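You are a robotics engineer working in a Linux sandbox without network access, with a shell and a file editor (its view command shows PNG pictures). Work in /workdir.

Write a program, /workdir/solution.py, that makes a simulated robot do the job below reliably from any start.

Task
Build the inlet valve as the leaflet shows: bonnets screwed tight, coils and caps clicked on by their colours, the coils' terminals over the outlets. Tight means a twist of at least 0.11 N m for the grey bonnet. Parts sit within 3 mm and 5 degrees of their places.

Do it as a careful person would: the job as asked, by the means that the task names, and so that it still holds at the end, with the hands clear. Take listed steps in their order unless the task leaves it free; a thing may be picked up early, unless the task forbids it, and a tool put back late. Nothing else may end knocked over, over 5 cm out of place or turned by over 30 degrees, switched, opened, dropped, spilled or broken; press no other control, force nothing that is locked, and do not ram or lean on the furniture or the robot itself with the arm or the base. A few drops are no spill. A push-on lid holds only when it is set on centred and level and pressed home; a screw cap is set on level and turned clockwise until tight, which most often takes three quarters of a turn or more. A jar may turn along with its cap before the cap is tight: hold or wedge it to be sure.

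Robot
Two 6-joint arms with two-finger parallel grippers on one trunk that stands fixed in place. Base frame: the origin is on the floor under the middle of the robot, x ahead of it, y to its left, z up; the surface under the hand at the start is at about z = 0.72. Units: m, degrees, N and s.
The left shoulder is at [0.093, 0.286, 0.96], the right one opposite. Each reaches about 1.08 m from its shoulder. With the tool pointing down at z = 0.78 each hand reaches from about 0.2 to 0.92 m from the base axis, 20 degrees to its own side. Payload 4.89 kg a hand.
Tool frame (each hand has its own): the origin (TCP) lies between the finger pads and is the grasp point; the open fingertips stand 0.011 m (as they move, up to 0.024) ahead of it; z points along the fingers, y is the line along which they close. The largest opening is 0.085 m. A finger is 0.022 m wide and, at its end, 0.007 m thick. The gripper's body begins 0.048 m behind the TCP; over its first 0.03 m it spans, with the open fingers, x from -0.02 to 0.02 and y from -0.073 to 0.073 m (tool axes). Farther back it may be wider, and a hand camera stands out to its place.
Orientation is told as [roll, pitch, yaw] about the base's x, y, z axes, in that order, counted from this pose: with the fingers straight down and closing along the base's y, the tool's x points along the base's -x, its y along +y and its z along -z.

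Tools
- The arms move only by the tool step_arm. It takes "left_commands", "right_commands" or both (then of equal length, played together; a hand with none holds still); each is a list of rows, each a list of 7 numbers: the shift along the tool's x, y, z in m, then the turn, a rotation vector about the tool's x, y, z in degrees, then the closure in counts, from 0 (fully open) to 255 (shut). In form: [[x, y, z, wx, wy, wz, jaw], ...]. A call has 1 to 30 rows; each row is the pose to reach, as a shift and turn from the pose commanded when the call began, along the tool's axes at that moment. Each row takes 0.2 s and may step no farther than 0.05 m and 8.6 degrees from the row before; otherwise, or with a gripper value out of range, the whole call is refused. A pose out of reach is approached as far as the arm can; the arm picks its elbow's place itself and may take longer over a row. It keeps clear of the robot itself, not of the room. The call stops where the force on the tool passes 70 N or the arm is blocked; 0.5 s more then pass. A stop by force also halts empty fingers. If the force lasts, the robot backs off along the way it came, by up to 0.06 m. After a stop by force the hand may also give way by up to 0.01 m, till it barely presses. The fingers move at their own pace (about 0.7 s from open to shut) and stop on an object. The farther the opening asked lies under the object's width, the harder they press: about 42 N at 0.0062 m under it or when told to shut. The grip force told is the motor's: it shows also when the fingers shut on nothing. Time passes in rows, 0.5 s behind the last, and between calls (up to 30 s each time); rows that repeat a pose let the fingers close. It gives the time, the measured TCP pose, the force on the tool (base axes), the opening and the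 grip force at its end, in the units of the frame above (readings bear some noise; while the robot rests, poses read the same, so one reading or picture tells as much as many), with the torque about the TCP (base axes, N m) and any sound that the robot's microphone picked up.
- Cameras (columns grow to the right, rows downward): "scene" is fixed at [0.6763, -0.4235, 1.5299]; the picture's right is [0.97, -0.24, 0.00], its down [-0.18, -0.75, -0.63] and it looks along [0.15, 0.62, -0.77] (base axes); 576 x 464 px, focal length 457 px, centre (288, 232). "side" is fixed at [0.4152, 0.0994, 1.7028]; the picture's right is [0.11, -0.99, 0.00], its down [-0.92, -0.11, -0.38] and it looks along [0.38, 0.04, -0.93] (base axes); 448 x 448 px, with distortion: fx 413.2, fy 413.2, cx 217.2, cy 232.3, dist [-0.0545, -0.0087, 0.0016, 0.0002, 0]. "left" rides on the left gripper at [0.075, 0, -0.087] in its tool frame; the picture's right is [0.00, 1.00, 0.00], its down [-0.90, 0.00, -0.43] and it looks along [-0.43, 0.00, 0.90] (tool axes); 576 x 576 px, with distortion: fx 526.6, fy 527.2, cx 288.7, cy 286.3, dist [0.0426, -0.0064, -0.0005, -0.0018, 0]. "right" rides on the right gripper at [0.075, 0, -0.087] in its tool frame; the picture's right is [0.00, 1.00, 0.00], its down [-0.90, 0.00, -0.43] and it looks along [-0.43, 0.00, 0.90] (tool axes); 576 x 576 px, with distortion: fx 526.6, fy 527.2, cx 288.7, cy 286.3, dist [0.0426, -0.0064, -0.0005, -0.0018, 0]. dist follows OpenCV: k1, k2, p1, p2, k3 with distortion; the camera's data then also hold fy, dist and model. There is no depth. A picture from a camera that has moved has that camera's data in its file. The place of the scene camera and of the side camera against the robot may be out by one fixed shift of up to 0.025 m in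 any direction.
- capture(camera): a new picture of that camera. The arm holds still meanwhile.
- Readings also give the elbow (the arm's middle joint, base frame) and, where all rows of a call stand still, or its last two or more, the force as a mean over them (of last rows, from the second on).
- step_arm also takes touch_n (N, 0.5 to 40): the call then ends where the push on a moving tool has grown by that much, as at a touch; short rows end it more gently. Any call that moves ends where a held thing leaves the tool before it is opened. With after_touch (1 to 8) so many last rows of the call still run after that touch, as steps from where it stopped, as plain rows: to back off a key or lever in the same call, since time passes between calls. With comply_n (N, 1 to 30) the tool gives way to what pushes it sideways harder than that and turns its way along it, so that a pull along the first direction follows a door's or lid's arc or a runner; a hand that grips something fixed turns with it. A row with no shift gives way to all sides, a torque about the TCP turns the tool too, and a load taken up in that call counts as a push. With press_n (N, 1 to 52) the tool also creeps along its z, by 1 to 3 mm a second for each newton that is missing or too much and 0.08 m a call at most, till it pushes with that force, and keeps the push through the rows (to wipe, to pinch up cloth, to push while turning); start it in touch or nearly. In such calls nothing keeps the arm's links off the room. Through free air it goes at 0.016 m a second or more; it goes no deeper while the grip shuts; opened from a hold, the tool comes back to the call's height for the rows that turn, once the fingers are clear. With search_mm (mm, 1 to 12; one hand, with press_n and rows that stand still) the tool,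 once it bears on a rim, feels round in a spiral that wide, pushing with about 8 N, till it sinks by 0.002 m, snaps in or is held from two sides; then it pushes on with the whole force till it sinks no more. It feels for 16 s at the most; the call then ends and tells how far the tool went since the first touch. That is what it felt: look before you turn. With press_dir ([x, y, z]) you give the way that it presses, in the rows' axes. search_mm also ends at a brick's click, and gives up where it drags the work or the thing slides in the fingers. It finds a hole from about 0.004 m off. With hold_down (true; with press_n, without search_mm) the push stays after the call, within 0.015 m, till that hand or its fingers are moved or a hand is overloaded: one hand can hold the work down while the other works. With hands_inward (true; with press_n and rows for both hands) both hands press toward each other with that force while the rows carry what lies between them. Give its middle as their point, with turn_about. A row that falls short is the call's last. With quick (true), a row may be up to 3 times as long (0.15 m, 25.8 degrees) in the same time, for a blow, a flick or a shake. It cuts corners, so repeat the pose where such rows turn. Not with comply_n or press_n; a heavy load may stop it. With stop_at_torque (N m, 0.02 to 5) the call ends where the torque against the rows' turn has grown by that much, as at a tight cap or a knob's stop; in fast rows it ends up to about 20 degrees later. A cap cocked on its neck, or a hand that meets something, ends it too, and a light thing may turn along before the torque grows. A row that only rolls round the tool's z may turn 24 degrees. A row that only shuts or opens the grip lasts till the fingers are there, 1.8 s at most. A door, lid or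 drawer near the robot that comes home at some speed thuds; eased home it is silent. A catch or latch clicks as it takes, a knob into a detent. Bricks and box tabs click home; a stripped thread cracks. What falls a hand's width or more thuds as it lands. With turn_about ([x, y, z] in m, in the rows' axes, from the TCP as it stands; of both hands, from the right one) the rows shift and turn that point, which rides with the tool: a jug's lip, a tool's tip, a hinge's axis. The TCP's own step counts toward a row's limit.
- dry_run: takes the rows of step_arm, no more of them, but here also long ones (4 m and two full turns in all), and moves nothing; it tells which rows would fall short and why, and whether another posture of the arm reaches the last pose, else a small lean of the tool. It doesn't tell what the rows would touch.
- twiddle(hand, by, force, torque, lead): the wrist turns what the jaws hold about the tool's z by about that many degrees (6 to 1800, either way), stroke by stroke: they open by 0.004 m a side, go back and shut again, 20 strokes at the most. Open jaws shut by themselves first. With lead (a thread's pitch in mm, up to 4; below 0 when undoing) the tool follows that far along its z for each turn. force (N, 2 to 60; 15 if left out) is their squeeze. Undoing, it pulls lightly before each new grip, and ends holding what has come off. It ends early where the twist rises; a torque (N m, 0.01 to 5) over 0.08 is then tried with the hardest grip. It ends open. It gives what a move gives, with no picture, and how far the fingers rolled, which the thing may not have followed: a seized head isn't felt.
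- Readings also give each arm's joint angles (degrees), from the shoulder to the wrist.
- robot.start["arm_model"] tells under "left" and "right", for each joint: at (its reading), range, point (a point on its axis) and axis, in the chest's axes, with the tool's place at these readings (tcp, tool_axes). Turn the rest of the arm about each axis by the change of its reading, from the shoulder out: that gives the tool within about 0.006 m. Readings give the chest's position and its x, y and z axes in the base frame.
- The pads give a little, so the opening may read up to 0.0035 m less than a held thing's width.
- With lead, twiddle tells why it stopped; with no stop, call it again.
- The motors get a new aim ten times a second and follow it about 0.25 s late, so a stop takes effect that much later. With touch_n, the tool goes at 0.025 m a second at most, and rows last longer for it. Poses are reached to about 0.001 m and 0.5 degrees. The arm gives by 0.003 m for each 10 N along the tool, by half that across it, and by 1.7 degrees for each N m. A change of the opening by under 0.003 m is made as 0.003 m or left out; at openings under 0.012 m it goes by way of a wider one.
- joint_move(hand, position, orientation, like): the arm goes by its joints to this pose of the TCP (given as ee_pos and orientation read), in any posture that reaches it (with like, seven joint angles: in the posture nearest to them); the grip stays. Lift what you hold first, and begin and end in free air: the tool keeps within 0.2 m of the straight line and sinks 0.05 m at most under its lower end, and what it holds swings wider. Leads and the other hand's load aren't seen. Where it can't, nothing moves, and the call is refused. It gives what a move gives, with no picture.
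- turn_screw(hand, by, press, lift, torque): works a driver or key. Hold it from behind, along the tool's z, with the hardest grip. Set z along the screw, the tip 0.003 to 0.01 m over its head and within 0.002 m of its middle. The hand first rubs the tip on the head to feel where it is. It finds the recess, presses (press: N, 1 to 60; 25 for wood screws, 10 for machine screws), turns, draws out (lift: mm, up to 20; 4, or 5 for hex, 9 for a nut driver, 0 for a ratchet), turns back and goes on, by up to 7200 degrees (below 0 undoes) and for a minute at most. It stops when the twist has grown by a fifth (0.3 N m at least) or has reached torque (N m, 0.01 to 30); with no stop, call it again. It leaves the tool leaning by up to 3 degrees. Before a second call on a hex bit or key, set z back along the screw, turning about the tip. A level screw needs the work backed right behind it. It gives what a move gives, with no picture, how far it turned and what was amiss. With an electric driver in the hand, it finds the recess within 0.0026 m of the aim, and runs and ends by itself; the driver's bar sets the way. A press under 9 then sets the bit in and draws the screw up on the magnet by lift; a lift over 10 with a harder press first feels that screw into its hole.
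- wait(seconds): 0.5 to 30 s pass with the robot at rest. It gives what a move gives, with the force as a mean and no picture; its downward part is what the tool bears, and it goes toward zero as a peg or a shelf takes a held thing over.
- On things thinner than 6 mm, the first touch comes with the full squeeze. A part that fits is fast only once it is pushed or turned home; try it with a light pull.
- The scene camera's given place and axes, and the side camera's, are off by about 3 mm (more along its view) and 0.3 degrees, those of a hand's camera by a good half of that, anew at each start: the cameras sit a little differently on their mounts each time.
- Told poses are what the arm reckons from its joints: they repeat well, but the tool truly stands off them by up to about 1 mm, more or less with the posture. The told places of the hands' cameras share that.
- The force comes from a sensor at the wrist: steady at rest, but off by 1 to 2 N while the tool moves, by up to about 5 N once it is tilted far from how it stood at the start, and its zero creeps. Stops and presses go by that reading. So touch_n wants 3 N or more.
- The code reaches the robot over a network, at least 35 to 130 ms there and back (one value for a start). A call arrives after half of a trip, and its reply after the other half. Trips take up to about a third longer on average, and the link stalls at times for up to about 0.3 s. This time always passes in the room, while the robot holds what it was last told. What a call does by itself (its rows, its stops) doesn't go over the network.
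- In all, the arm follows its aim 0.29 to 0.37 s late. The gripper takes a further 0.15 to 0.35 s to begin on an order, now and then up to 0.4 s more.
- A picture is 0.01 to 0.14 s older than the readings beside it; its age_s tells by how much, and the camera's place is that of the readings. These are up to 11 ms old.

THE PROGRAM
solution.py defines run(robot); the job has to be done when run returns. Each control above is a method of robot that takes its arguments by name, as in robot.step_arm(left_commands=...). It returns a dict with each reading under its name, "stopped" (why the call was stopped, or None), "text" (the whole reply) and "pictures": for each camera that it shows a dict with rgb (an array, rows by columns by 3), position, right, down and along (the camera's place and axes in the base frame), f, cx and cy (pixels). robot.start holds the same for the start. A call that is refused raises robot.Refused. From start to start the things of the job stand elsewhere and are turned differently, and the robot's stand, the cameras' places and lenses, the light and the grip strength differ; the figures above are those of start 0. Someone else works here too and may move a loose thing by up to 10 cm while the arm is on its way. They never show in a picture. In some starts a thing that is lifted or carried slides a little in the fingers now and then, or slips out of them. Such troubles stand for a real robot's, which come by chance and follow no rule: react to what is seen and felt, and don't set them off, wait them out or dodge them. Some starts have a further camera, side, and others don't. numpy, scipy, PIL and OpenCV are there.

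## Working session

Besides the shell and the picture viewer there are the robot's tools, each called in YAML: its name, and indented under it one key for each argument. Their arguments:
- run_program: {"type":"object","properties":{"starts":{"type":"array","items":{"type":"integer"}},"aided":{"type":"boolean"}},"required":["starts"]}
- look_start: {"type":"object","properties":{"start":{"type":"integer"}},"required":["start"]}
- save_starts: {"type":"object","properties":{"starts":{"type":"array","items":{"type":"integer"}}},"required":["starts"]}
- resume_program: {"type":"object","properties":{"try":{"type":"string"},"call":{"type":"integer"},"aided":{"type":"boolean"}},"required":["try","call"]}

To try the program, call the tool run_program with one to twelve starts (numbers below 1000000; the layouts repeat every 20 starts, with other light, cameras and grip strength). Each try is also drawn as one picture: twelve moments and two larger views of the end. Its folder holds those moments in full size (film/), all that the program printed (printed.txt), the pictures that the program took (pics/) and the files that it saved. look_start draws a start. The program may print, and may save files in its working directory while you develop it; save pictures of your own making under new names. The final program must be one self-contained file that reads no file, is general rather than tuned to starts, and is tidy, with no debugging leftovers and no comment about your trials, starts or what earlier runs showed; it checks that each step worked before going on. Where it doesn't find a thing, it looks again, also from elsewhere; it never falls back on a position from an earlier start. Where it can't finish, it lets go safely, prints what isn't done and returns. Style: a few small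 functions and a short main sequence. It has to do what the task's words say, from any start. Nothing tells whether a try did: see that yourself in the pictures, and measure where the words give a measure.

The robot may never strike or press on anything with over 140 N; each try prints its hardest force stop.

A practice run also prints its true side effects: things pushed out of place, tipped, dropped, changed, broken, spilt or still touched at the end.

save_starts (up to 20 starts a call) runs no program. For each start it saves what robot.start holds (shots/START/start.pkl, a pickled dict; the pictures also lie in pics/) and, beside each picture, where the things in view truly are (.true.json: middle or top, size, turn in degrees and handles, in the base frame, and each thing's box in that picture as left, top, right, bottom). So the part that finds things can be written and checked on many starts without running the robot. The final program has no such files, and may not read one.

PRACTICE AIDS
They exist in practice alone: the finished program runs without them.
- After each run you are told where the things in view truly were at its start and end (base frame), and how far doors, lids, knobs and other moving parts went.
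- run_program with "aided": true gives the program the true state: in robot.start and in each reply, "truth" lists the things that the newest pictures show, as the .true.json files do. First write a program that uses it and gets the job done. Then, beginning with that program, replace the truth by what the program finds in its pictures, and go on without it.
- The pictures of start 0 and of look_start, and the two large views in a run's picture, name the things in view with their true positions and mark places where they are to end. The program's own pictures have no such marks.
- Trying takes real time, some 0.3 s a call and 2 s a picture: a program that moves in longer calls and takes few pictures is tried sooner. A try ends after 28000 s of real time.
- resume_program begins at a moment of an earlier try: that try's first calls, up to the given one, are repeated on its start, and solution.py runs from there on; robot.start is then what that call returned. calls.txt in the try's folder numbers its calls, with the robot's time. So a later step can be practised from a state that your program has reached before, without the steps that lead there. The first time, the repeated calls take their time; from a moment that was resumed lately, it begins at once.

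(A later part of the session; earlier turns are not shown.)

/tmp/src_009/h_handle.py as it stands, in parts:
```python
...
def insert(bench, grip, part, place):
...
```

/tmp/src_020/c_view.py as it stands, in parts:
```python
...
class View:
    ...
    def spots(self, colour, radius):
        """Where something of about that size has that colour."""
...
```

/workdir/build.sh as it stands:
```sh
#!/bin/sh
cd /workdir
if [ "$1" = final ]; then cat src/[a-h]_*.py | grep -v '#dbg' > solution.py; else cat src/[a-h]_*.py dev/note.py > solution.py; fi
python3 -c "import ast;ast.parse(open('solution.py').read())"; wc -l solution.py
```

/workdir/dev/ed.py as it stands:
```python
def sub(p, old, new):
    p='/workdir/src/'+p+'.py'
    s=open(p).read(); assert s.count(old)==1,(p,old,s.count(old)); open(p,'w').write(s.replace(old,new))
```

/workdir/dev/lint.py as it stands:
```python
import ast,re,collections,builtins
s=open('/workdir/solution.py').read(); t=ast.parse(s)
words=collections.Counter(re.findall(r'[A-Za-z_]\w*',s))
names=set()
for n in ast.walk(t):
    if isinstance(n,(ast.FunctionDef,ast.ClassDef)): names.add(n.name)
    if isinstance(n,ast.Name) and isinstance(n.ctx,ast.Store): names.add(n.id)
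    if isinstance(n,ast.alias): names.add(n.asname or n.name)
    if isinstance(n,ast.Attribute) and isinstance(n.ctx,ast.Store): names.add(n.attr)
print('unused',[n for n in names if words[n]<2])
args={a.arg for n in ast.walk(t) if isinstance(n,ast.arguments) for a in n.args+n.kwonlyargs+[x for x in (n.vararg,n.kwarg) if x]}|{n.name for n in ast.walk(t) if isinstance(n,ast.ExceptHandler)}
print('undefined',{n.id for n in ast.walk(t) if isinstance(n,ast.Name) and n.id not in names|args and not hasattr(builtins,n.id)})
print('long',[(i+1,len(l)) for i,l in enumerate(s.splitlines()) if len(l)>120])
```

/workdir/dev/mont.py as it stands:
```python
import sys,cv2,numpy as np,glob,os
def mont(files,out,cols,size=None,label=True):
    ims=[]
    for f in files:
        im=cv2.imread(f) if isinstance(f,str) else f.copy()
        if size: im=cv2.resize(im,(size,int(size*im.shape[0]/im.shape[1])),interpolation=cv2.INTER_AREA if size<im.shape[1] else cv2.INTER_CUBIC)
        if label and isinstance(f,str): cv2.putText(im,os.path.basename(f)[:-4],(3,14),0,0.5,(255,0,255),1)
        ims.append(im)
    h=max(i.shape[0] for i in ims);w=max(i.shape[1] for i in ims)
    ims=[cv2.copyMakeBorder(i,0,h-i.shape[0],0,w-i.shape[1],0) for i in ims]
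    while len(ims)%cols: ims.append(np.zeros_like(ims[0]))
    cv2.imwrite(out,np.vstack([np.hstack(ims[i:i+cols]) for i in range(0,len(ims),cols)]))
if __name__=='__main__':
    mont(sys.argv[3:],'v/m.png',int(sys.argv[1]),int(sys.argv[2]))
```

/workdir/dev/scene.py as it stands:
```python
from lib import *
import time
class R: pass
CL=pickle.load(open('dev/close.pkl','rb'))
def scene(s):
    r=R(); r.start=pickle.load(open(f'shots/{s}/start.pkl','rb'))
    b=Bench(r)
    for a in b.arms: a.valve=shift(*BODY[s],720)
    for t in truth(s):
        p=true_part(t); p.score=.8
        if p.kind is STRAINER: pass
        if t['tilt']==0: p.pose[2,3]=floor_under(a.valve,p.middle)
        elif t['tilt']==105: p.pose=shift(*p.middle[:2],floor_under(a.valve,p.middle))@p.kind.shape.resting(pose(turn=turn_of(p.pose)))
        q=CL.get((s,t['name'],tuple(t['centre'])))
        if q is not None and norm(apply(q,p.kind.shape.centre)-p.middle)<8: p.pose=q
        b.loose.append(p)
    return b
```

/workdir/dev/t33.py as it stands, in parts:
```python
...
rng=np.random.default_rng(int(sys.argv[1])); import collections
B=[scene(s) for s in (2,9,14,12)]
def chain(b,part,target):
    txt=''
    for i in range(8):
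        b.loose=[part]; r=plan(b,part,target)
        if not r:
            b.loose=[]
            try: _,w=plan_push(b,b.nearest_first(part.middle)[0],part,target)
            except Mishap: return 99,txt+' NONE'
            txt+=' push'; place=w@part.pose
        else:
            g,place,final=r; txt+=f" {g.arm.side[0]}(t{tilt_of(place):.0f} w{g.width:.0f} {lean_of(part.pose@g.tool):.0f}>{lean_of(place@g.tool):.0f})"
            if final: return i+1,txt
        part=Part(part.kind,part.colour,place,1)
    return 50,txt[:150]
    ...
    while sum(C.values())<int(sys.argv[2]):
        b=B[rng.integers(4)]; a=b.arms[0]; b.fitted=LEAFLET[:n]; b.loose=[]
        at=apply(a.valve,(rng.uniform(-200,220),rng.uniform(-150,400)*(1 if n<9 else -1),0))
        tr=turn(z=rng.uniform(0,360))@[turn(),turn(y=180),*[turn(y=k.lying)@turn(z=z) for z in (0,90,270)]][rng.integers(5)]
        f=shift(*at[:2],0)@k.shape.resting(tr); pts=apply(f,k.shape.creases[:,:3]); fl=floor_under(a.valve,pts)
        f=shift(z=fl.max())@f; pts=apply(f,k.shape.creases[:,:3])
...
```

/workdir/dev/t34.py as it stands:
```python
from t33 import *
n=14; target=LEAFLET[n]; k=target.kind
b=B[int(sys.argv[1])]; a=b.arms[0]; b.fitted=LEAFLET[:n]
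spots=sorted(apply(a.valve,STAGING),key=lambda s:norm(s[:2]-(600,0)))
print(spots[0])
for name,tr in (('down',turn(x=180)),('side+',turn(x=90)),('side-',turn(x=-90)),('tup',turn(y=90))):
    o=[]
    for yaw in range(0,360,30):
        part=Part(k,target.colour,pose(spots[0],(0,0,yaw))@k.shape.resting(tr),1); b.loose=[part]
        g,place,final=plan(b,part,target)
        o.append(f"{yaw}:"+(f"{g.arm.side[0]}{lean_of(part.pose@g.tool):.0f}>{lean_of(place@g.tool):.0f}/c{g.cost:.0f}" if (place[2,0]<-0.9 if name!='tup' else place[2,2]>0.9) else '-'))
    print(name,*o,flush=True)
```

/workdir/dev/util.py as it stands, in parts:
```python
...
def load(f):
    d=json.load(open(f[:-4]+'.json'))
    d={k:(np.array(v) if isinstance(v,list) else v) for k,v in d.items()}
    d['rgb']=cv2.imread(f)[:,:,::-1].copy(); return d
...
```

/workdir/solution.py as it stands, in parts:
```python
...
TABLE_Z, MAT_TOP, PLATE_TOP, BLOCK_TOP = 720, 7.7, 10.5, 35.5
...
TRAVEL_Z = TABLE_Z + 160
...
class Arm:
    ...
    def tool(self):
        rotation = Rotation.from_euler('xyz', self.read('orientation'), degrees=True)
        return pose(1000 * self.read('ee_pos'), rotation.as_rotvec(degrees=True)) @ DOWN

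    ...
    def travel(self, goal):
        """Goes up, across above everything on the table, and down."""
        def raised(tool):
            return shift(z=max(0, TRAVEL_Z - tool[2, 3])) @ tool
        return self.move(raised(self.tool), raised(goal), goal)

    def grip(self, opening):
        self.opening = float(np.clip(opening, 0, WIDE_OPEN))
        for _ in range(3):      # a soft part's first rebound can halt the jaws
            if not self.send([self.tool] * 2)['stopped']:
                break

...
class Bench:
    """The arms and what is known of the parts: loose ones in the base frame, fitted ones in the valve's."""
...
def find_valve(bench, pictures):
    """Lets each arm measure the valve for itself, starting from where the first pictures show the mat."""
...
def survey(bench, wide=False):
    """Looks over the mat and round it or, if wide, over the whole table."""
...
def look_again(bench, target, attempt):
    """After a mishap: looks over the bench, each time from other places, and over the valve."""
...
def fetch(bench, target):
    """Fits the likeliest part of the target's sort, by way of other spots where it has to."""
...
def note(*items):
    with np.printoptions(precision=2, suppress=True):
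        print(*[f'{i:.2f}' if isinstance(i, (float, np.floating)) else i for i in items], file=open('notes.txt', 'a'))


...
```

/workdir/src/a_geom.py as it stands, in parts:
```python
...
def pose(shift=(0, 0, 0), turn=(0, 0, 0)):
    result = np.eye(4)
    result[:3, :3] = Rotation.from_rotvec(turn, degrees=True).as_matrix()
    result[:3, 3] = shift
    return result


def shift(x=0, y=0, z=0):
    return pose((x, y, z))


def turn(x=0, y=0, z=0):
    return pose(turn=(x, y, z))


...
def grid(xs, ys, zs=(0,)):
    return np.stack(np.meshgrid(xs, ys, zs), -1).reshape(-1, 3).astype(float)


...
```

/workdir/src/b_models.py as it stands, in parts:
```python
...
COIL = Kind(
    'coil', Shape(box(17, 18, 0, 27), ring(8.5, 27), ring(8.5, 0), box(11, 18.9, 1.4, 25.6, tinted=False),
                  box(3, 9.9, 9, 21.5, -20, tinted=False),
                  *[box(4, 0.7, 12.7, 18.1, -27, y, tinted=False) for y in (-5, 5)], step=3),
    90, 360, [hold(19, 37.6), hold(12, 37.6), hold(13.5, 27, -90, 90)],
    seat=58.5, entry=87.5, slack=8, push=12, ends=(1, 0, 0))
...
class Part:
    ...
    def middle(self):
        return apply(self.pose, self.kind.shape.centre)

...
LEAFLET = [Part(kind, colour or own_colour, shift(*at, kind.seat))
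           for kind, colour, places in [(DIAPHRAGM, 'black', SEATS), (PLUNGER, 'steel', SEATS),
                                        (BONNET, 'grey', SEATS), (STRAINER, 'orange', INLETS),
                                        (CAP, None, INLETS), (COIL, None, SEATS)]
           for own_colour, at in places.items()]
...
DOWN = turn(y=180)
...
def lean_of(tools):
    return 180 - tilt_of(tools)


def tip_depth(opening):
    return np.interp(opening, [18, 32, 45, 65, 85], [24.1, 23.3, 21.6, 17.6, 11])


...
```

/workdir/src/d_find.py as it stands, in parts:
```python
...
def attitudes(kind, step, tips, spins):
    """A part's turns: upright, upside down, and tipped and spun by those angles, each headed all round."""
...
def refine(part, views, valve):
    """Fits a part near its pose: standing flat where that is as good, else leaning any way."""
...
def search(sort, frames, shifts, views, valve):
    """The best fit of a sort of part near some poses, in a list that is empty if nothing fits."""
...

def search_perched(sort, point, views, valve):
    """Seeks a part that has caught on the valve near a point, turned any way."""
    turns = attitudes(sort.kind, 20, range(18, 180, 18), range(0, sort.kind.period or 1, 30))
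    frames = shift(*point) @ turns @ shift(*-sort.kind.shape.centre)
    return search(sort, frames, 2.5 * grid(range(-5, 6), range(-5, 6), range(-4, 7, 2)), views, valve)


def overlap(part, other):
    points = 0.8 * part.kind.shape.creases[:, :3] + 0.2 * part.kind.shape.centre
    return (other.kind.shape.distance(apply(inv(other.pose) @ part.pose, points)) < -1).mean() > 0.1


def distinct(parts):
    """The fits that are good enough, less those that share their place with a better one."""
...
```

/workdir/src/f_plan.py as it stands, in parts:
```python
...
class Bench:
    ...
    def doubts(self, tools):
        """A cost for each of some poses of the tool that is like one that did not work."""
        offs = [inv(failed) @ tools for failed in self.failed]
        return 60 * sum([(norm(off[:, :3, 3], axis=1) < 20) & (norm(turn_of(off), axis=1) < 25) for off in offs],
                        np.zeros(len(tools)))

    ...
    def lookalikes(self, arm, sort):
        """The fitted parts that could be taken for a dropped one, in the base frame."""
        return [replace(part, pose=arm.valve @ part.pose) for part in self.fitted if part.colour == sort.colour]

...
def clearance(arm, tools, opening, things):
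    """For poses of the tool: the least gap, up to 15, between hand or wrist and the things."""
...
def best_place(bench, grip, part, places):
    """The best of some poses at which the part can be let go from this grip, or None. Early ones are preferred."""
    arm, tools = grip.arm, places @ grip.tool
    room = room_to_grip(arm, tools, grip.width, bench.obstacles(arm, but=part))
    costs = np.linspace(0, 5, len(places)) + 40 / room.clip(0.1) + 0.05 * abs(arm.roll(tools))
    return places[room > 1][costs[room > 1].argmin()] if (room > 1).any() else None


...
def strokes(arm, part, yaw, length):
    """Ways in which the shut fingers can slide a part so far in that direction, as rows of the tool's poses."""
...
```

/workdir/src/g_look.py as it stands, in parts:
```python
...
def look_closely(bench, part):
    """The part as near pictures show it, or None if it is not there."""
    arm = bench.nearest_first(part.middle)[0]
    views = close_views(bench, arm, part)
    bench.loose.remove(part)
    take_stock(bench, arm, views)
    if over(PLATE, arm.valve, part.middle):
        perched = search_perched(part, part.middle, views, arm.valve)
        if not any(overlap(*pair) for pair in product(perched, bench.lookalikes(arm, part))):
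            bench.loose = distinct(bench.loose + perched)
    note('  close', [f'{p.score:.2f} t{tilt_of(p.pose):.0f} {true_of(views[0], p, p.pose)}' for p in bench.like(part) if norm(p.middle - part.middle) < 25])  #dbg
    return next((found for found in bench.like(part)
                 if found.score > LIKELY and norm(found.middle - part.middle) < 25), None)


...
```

```bash
cd /workdir && export OMP_NUM_THREADS=1 OPENBLAS_NUM_THREADS=1; python3 - <<'E'
import sys; sys.path.insert(0,'dev')
from ed import sub
sub('f_plan','turn(y=90), (90, -90))','turn(y=90), range(90, 271, 30))')
sub('f_plan','(skew < (0.5 if kind.period or straight else 0.2))','(skew < (1 if kind.period or straight else 0.2))')
E
(timeout 570 python3 dev/t34.py 0 > /tmp/p0.txt 2>&1 &) ; timeout 570 python3 dev/t34.py 1 > /tmp/p1.txt 2>&1; sleep 5; cat /tmp/p0.txt /tmp/p1.txt | cut -c1-300
(timeout 500 python3 dev/t33.py 1 150 14 > /tmp/p0.txt 2>&1 &) ; timeout 500 python3 dev/t33.py 3 100 12 13 > /tmp/p1.txt 2>&1; sleep 5; cat /tmp/p0.txt /tmp/p1.txt | cut -c1-230
```

```text
[580.   0. 720.]
down 0:r50>40/c138 30:r50>40/c138 60:r50>40/c139 90:l65>25/c133 120:r65>25/c133 150:r50>40/c139 180:r50>40/c138 210:l50>40/c139 240:l65>25/c133 270:r65>25/c133 300:l50>40/c139 330:l50>40/c138
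side+ 0:r25>65/c83 30:r25>65/c82 60:r25>65/c83 90:r25>65/c85 120:r25>65/c85 150:r25>65/c86 180:l25>65/c87 210:l25>65/c86 240:l25>65/c85 270:l25>65/c84 300:l25>65/c83 330:l25>65/c82
side- 0:r25>65/c83 30:r25>65/c82 60:r25>65/c83 90:r25>65/c85 120:r25>65/c85 150:r25>65/c86 180:l25>65/c87 210:l25>65/c86 240:l25>65/c85 270:l25>65/c84 300:l25>65/c83 330:l25>65/c82
tup 0:r50>40/c34 30:l50>40/c34 60:r45>45/c35 90:r50>40/c35 120:l50>40/c35 150:l50>40/c34 180:r50>40/c34 210:r50>40/c34 240:r50>40/c35 270:l50>40/c35 300:l45>45/c34 330:r50>40/c34
[560.  10. 720.]
down 0:l50>40/c138 30:r50>40/c138 60:r50>40/c139 90:l65>25/c133 120:r25>65/c155 150:- 180:- 210:l25>65/c157 240:l25>65/c156 270:r65>25/c133 300:l50>40/c139 330:l50>40/c139
side+ 0:l25>65/c82 30:r25>65/c82 60:r25>65/c83 90:r25>65/c84 120:r25>65/c85 150:- 180:- 210:l25>65/c86 240:l25>65/c86 270:l25>65/c85 300:l25>65/c84 330:l25>65/c83
side- 0:l25>65/c82 30:r25>65/c82 60:r25>65/c83 90:r25>65/c84 120:r25>65/c85 150:- 180:- 210:l25>65/c86 240:l25>65/c86 270:l25>65/c85 300:l25>65/c84 330:l25>65/c83
tup 0:- 30:- 60:l30>60/c81 90:r50>40/c34 120:l50>40/c35 150:l50>40/c34 180:l50>40/c34 210:r50>40/c34 240:r50>40/c34 270:l50>40/c35 300:l50>40/c62 330:-
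yellow coil [205.  67.] x [0.1 1.  0. ] z [-1.   0.1  0. ]  NONE
yellow coil [ 121. -234.] x [-0.7 -0.7 -0. ] z [ 0.  0. -1.]  r(t180 w38 50>50) r(t180 w38 50>50) r(t180 w38 50>50) r(t180 w38 50>50) r(t180 w38 50>50) r(t180 w38 50>50) r(t180 w38 50>50) r(t180 w38 50>50)
yellow coil [88. 64.] x [-0.  0. -1.] z [-0.8  0.7  0. ]  NONE
yellow coil [127.  -3.] x [-0.9  0.5 -0. ] z [ 0. -0. -1.]  l(t180 w38 10>10) l(t180 w38 50>50) l(t180 w38 50>50) l(t180 w38 50>50) l(t180 w38 50>50) l(t180 w38 50>50) l(t180 w38 50>50) l(t180 w38 50>50)
yellow coil [ 197. -297.] x [-1.   0.1 -0. ] z [ 0. -0. -1.]  r(t180 w38 50>50) r(t180 w38 50>50) r(t180 w38 50>50) r(t180 w38 50>50) r(t180 w38 50>50) r(t180 w38 50>50) r(t180 w38 50>50) r(t180 w38 50>50)
yellow coil [215. -73.] x [ 0.3 -1.  -0. ] z [-0.  0. -1.]  NONE
yellow coil [217. 127.] x [-0.9 -0.5  0. ] z [ 0.5 -0.9  0. ]  l(t90 w27 5>5) l(t90 w27 30>30) l(t90 w27 30>30) l(t90 w27 30>30) l(t90 w27 30>30) l(t90 w27 30>30) l(t90 w27 30>30) l(t90 w27 30>30)
yellow coil [ 179. -243.] x [-0.9  0.5  0. ] z [-0.5 -0.9  0. ]  r(t90 w27 5>5) r(t90 w27 20>20) r(t90 w27 20>20) r(t90 w27 20>20) r(t90 w27 20>20) r(t90 w27 20>20) r(t90 w27 20>20) r(t90 w27 20>20)
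yellow coil [-132.  -41.] x [-0.9 -0.5 -0. ] z [ 0.  0. -1.]  r(t180 w38 50>50) r(t180 w38 50>50) r(t180 w38 50>50) r(t180 w38 50>50) r(t180 w38 50>50) r(t180 w38 50>50) r(t180 w38 50>50) r(t180 w38 50>50)
yellow coil [ 174. -388.] x [-0.7 -0.7 -0. ] z [-0.7  0.7  0. ]  r(t90 w27 10>10) r(t90 w27 20>20) r(t90 w27 20>20) r(t90 w27 20>20) r(t90 w27 20>20) r(t90 w27 20>20) r(t90 w27 20>20) r(t90 w27 20>20)
yellow coil [ 144. -363.] x [-0.9  0.5 -0. ] z [0.5 0.9 0. ]  r(t90 w27 15>15) r(t90 w27 20>20) r(t90 w27 20>20) r(t90 w27 20>20) r(t90 w27 20>20) r(t90 w27 20>20) r(t90 w27 20>20) r(t90 w27 20>20)
yellow coil [192. -95.] x [-1.   0.1  0. ] z [-0.1 -1.   0. ]  r(t90 w27 10>10) r(t90 w27 20>20) r(t90 w27 20>20) r(t90 w27 20>20) r(t90 w27 20>20) r(t90 w27 20>20) r(t90 w27 20>20) r(t90 w27 20>20)
yellow coil [  79. -359.] x [-1.  -0.3 -0. ] z [ 0.  0. -1.]  push r(t180 w38 30>30) r(t90 w38 50>40) r(t0 w38 50>40) l(t0 w38 0>0)
yellow coil [(1, 17), (2, 30), (3, 63), (4, 27), (5, 1), (50, 9), (99, 3)]
blue cap [(1, 17), (2, 52), (3, 31)]
red coil [ 182. -235.] x [-0.  0. -1.] z [-0.2  1.   0. ]  NONE
red coil [212. -53.] x [ 0.2 -1.  -0. ] z [-1.  -0.2  0. ]  NONE
red coil [   1. -138.] x [ 0.4 -0.9  0. ] z [0.9 0.4 0. ]  l(t90 w27 5>5) l(t90 w27 25>65) l(t0 w38 50>40) l(t0 w38 0>0) l(t0 w38 0>0) l(t0 w38 0>0) l(t0 w38 0>0) l(t0 w38 0>0)
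red coil [ 192. -332.] x [0.1 1.  0. ] z [0. 0. 1.]  NONE
red coil [-130. -122.] x [ 0.7 -0.7 -0. ] z [-0.  0. -1.]  l(t90 w38 50>40) l(t0 w38 50>40) l(t0 w38 0>0) l(t0 w38 0>0) l(t0 w38 0>0) l(t0 w38 0>0) l(t0 w38 0>0) l(t0 w38 0>0)
red coil [213. 148.] x [-0.7  0.7 -0. ] z [0.7 0.7 0. ]  l(t90 w27 10>10) l(t90 w27 30>30) l(t90 w27 30>30) l(t90 w27 30>30) l(t90 w27 30>30) l(t90 w27 30>30) l(t90 w27 30>30) l(t90 w27 30>30)
red coil [-77. -82.] x [ 0.4 -0.9 -0. ] z [-0.  0. -1.]  l(t90 w38 50>40) l(t0 w38 50>40) l(t0 w38 0>0) l(t0 w38 0>0) l(t0 w38 0>0) l(t0 w38 0>0) l(t0 w38 0>0) l(t0 w38 0>0)
red coil [104.  91.] x [0.3 0.9 0. ] z [-0.9  0.3  0. ]  l(t90 w27 25>65) l(t0 w38 50>40) l(t0 w38 0>0) l(t0 w38 0>0) l(t0 w38 0>0) l(t0 w38 0>0) l(t0 w38 0>0) l(t0 w38 0>0)
red coil [(1, 14), (2, 15), (3, 51), (4, 12), (50, 5), (99, 3)]
```

```bash
cd /workdir && export OMP_NUM_THREADS=1 OPENBLAS_NUM_THREADS=1; python3 - <<'E'
import sys; sys.path.insert(0,'dev')
from ed import sub
sub('f_plan','''    return best_place(bench, grip, part, [pose(spot, (0, 0, yaw)) for spot in spots[:16] for yaw in yaws] @ rest)
''','''    places = [pose(spot, (0, 0, yaw)) for spot in spots[:16] for yaw in yaws] @ rest
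    if part.kind is COIL:   # the next grip is from the side of its terminals, so they must not face the valve
        places = places[places[:, 0, 0] > -0.1]
    return best_place(bench, grip, part, places)
''')
E
grep -n "BODY" dev/util.py | cut -c1-500
sed -i 's/B=\[scene(s) for s in (2,9,14,12)\]/B=[scene(s) for s in {tuple(BODY[s]):s for s in range(20)}.values()]/; s/B\[rng.integers(4)\]/B[rng.integers(len(B))]/' dev/t33.py
(timeout 560 python3 dev/t33.py 1 110 14 15 > /tmp/p0.txt 2>&1 &) ; timeout 560 python3 dev/t33.py 3 220 13 > /tmp/p1.txt 2>&1; sleep 5; cat /tmp/p0.txt /tmp/p1.txt | cut -c1-230
```

```text
32:BODY=[(790,100),(740,-100),(790,0),(790,50),(690,50),(790,50),(690,-50),(790,0),(790,-100),(690,-50),(740,50),(790,-50),(740,0),(740,0),(790,100),(740,100),(690,-50),(740,50),(790,0),(740,0)]
yellow coil [ 144. -226.] x [ 0.2 -1.   0. ] z [0. 0. 1.]  NONE
yellow coil [205.  67.] x [0.1 1.  0. ] z [-1.   0.1  0. ]  NONE
yellow coil [ 202. -375.] x [ 0. -0. -1.] z [ 0.3 -1.   0. ]  NONE
yellow coil [215. -73.] x [ 0.3 -1.  -0. ] z [-0.  0. -1.]  NONE
yellow coil [(1, 12), (2, 21), (3, 52), (4, 21), (99, 4)]
blue coil [  79. -359.] x [-1.  -0.3 -0. ] z [ 0.  0. -1.]  push r(t180 w38 5>5) r(t90 w38 65>25) r(t0 w38 50>40) l(t0 w38 0>0)
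blue coil [-68.  36.] x [0.1 1.  0. ] z [-1.   0.1  0. ]  push l(t90 w27 20>20) r(t90 w27 25>65) r(t0 w38 50>40) r(t0 w38 0>0)
red coil [97. 32.] x [-0.3  1.   0. ] z [-1.  -0.3  0. ]  push r(t90 w27 5>5) l(t90 w27 25>65) l(t0 w38 50>40) l(t0 w38 0>0)
red coil [ 187. -160.] x [-0. -0. -1.] z [-0. -1.  0.]  NONE
red coil [ 97. -42.] x [-0.3 -0.9 -0. ] z [ 0.  0. -1.]  push r(t180 w38 50>50) l(t90 w38 65>25) l(t0 w38 50>40) l(t0 w38 0>0)
red coil [212. -53.] x [ 0.2 -1.  -0. ] z [-1.  -0.2  0. ]  NONE
red coil [ 192. -332.] x [0.1 1.  0. ] z [0. 0. 1.]  NONE
red coil [(1, 35), (2, 36), (3, 117), (4, 27), (5, 2), (99, 3)]
```

```bash
cd /workdir && export OMP_NUM_THREADS=1 OPENBLAS_NUM_THREADS=1; python3 - <<'E'
import sys; sys.path.insert(0,'dev')
from ed import sub
sub('d_find','''def search_perched(sort, point, views, valve):
    """Seeks a part that has caught on the valve near a point, turned any way."""
    turns = attitudes(sort.kind, 20, range(18, 180, 18), range(0, sort.kind.period or 1, 30))
    frames = shift(*point) @ turns @ shift(*-sort.kind.shape.centre)
    return search(sort, frames, 2.5 * grid(range(-5, 6), range(-5, 6), range(-4, 7, 2)), views, valve)
''','''def search_perched(part, views, valve):
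    """Seeks a part that has caught on the valve: as it is thought to lie, and turned any way near there."""
    turns = attitudes(part.kind, 20, range(18, 180, 18), range(0, part.kind.period or 1, 30))
    frames = shift(*part.middle) @ turns @ shift(*-part.kind.shape.centre)
    shifts = 2.5 * grid(range(-5, 6), range(-5, 6), range(-4, 7, 2))
    return [refine(part, views, valve)] + search(part, frames, shifts, views, valve)
''')
sub('g_look','''        perched = search_perched(part, part.middle, views, arm.valve)
        if not any(overlap(*pair) for pair in product(perched, bench.lookalikes(arm, part))):
            bench.loose = distinct(bench.loose + perched)
''','''        perched = [found for found in search_perched(part, views, arm.valve)
                   if not any(overlap(found, other) for other in bench.lookalikes(arm, part))]
        bench.loose = distinct(bench.loose + perched)
''')
E
(timeout 3000 python3 dev/t33.py 5 100 0 3 6 9 11 > /tmp/p0.txt 2>&1 &) ; timeout 3000 python3 dev/t33.py 6 100 2 5 8 10 12 > /tmp/p1.txt 2>&1; sleep 20; cat /tmp/p0.txt /tmp/p1.txt | cut -c1-200
```

```text
Still running in the background as job /tmp/bash_jobs.1000/4f49852270b8 (pid 4817).
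```

```bash
sleep 30; cat /tmp/p0.txt /tmp/p1.txt | cut -c1-200; pgrep -f t33
```

```text
black diaphragm [(1, 16), (2, 14), (3, 70)]
steel plunger [(1, 20), (2, 44), (3, 35), (4, 1)]
grey bonnet [(1, 19), (2, 45), (3, 36)]
orange strainer [209.  82.] x [ 1.  -0.2 -0. ] z [-0.2 -1.   0. ]  NONE
orange strainer [(1, 21), (2, 38), (3, 40), (99, 1)]
red cap [(1, 5), (2, 63), (3, 32)]
black diaphragm [209. -67.] x [-1. -0. -0.] z [-0.   1.  -0.3]  NONE
black diaphragm [(1, 16), (2, 14), (3, 69), (99, 1)]
steel plunger [-29. -68.] x [-0. -0. -1.] z [-0.1 -1.   0. ]  NONE
steel plunger [ 45. -64.] x [ 0.6 -0.8 -0. ] z [-0.8 -0.6  0. ]  NONE
steel plunger [(1, 10), (2, 54), (3, 34), (99, 2)]
grey bonnet [(1, 14), (2, 52), (3, 34)]
orange strainer [211.  90.] x [ 1.  -0.1  0. ] z [0.1 1.  0. ]  NONE
orange strainer [(1, 14), (2, 45), (3, 39), (4, 1), (99, 1)]
blue cap [(1, 22), (2, 43), (3, 35)]
```

```bash
cd /workdir && export OMP_NUM_THREADS=1 OPENBLAS_NUM_THREADS=1; sed -e 's/        f=shift(\*at\[:2\],0)/        tr=tr@turn(*rng.normal(0,22,3)); f=shift(*at[:2],0)/' -e 's/rng.uniform(-200,220)/rng.uniform(-120,180)/' -e 's/for z in (0,90,270)\]\]\[rng.integers(5)\]/for z in (0,90,180,270)]][rng.integers(6)]/' dev/t33.py > dev/t36.py
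cat > dev/t37.py <<'E'
from t33 import *
for s,(name,p,valve,loose,n) in pickle.load(open('dev/stuck22.pkl','rb')).items():
    if s in (137,125,129):
        b=scene(s%20); b.fitted=LEAFLET[:n]
        for a in b.arms: a.valve=valve
        t=LEAFLET[n]; print(s,chain(b,Part(t.kind,t.colour,p,1),t))
E
python3 dev/t37.py 0
(timeout 540 python3 dev/t36.py 5 60 13 14 > /tmp/p0.txt 2>&1 &) ; timeout 540 python3 dev/t36.py 6 40 2 8 10 12 > /tmp/p1.txt 2>&1; sleep 10; cat /tmp/p0.txt /tmp/p1.txt | cut -c1-200
```

```text
137 (3, ' l(t90 w38 59>40) l(t0 w38 50>40) r(t0 w38 0>0)')
125 (99, ' NONE')
129 (3, ' l(t90 w27 25>65) l(t0 w38 50>40) l(t0 w38 0>0)')
red coil [157. -30.] x [ 0.1 -1.  -0.1] z [ 1.   0.1 -0.1]  NONE
red coil [-83. -44.] x [-0.1 -1.   0.2] z [-0.3 -0.2 -0.9]  push r(t180 w38 52>65) l(t90 w38 65>25) l(t0 w38 50>40) l(t0 w38 0>0)
red coil [(1, 10), (2, 16), (3, 24), (4, 8), (5, 1), (99, 1)]
yellow coil [138.   1.] x [-0.7  0.4  0.5] z [ 0.4  0.9 -0.1]  l(t95 w27 10>10) l(t95 w27 54>54) l(t95 w27 54>54) l(t95 w27 54>54) l(t95 w27 54>54) l(t95 w27 54>54) l(t95 w27 54>54) l(t95 w27 54>54)
yellow coil [169. 141.] x [0.5 0.8 0. ] z [-0.7  0.5  0.5]  NONE
yellow coil [(1, 11), (2, 20), (3, 18), (4, 9), (50, 1), (99, 1)]
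black diaphragm [(1, 3), (2, 14), (3, 23)]
grey bonnet [(1, 2), (2, 20), (3, 18)]
orange strainer [(1, 7), (2, 13), (3, 19), (4, 1)]
blue cap [(1, 4), (2, 21), (3, 15)]
```

```bash
cd /workdir && export OMP_NUM_THREADS=1 OPENBLAS_NUM_THREADS=1; python3 - <<'E'
import sys; sys.path.insert(0,'dev')
from ed import sub
sub('f_plan','''    for height, spin in product(foot + tip_depth(0) + (3, 11), range(0, 360, 90)):
        tools = np.array([pose((*part.middle[:2], height) + along * way, (0, 0, yaw + spin)) @ DOWN
                          for along in range(-60, length, 2)])
''','''    for (height, lean), spin in product([(3, 0), (11, 0), (9, 20)], range(0, 360, 90)):
        tips = [shift(*(*part.middle[:2], foot + height) + along * way) for along in range(-60, length, 2)]
        tools = tips @ turn(y=-lean) @ turn(z=yaw + spin) @ DOWN @ shift(z=-tip_depth(0))
''')
sub('f_plan','''            pushes += [(length - 5 * clearance(arm, tools, 0, things).min() + bench.doubts(tools)[0], tools[0], way)
                       for tools in strokes(arm, part, yaw, length) if clearance(arm, tools, 0, hard).min() > 1]
''','''            for tools in strokes(arm, part, yaw, length):
                if clearance(arm, tools, 0, hard).min() > 1:
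                    cost = length + lean_of(tools[0]) - 5 * clearance(arm, tools, 0, things).min()
                    pushes.append((cost + bench.doubts(tools)[0], tools[0], way))
''')
E
sed -e 's/rng.uniform(-200,220)/rng.uniform(140,230)/' -e 's/if c>4:/if c>8 or "push" in txt:/' -e 's/^def chain/B=[b for b in B if b.arms[0].valve[0,3]>780]\ndef chain/' dev/t33.py > dev/t38.py
(timeout 540 python3 dev/t38.py 5 40 14 > /tmp/p0.txt 2>&1 &) ; timeout 540 python3 dev/t38.py 6 20 10 12 8 > /tmp/p1.txt 2>&1; sleep 10; cat /tmp/p0.txt /tmp/p1.txt | cut -c1-200
```

```text
yellow coil [ 230. -209.] x [0.1 1.  0. ] z [0. 0. 1.]  NONE
yellow coil [218.  25.] x [ 0.6  0.8 -0. ] z [ 0.8 -0.6  0. ]  NONE
yellow coil [216. -71.] x [ 0.3 -0.9 -0. ] z [-0.9 -0.3  0. ]  NONE
yellow coil [ 169. -394.] x [ 0.9 -0.4  0. ] z [0.4 0.9 0. ]  push r(t90 w27 25>65) l(t0 w38 50>40) l(t0 w38 0>0)
yellow coil [215.  73.] x [-0.2  1.   0. ] z [-1.  -0.2  0. ]  push l(t90 w27 40>40) r(t90 w27 25>65) r(t0 w38 50>40) r(t0 w38 0>0)
yellow coil [165. -96.] x [ 0.4 -0.9  0. ] z [0.9 0.4 0. ]  push l(t90 w27 35>35) l(t90 w27 25>65) l(t0 w38 50>40) l(t0 w38 0>0)
yellow coil [158. 123.] x [-0.2 -1.  -0. ] z [ 0.  0. -1.]  push l(t90 w38 45>45) l(t0 w38 50>40) l(t0 w38 0>0)
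yellow coil [ 218. -128.] x [ 0.2  1.  -0. ] z [-0. -0. -1.]  NONE
yellow coil [ 188. -112.] x [ 0.5 -0.9  0. ] z [0. 0. 1.]  push l(t0 w38 40>40) l(t0 w38 0>0)
yellow coil [(2, 10), (3, 9), (4, 15), (5, 2), (99, 4)]
orange strainer [221. 117.] x [ 1.  -0.1  0. ] z [0.1 1.  0. ]  NONE
orange strainer [228.  67.] x [-1. -0. -0.] z [-0.  1.  0.]  push l(t0 w14 47>45) l(t0 w4 0>0)
orange strainer [(2, 10), (3, 9), (99, 1)]
blue cap [209.  25.] x [ 0. -0. -1.] z [ 0. -1.  0.]  NONE
blue cap [(2, 7), (3, 12), (99, 1)]
grey bonnet [206.  74.] x [ 0.8 -0.6  0. ] z [ 0.6  0.8 -0.3]  push r(t105 w38 45>45) l(t0 w16 55>50) r(t0 w16 0>0)
grey bonnet [193. 261.] x [-1.   0.2 -0. ] z [ 0.2  0.9 -0.3]  push l(t105 w38 27>25) r(t0 w16 55>50) r(t0 w16 0>0)
grey bonnet [(2, 6), (3, 12), (4, 2)]
```

```bash
cd /workdir && cat > dev/x_juggle.py <<'E'


RNG = []


class Dropped(Exception):
    pass


def stress(bench, grip, part, place):
    arm, rng = grip.arm, RNG[0]
    if place[2, 3] < TABLE_Z + 25:
        return
    goal, here = place @ grip.tool, arm.tool
    way = (goal - here)[:2, 3] * rng.uniform(0, 0.5)
    arm.travel(shift(*way, TRAVEL_Z - here[2, 3] - rng.uniform(0, 50)) @ here @ turn(*rng.normal(0, 18, 2)))
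    arm.grip(grip.width + 8)
    note('DROP', part.name, arm.tool[:3, 3] - arm.valve[:3, 3])
    raise Dropped


def run(robot):
    bench = Bench(robot)
    find_valve(bench, robot.start['pictures'].values())
    RNG.append(np.random.default_rng(int(1e5 * abs(bench.arms[0].mount[0, 3]))))
    survey(bench)
    dead = set()
    for n in ROUNDS:
        target = LEAFLET[n]
        if n in dead:
            continue
        for attempt in range(2, 6):
            try:
                fetch(bench, target)
            except Dropped:
                with suppress(Mishap):
                    look_again(bench, target, 1)
                break
            except Mishap as mishap:
                note('MISHAP', target.name, mishap)
                print(target.name, mishap)
                with suppress(Mishap):
                    look_again(bench, target, attempt)
        else:
            print('GAVE UP', target.name)
            dead.add(n)


ROUNDS = [13, 14, 15] * 4
E
./build.sh final && python3 dev/lint.py; ./build.sh && cat dev/x_juggle.py >> solution.py
```

```text
1304 solution.py
unused ['run']
undefined set()
long []
1370 solution.py
```

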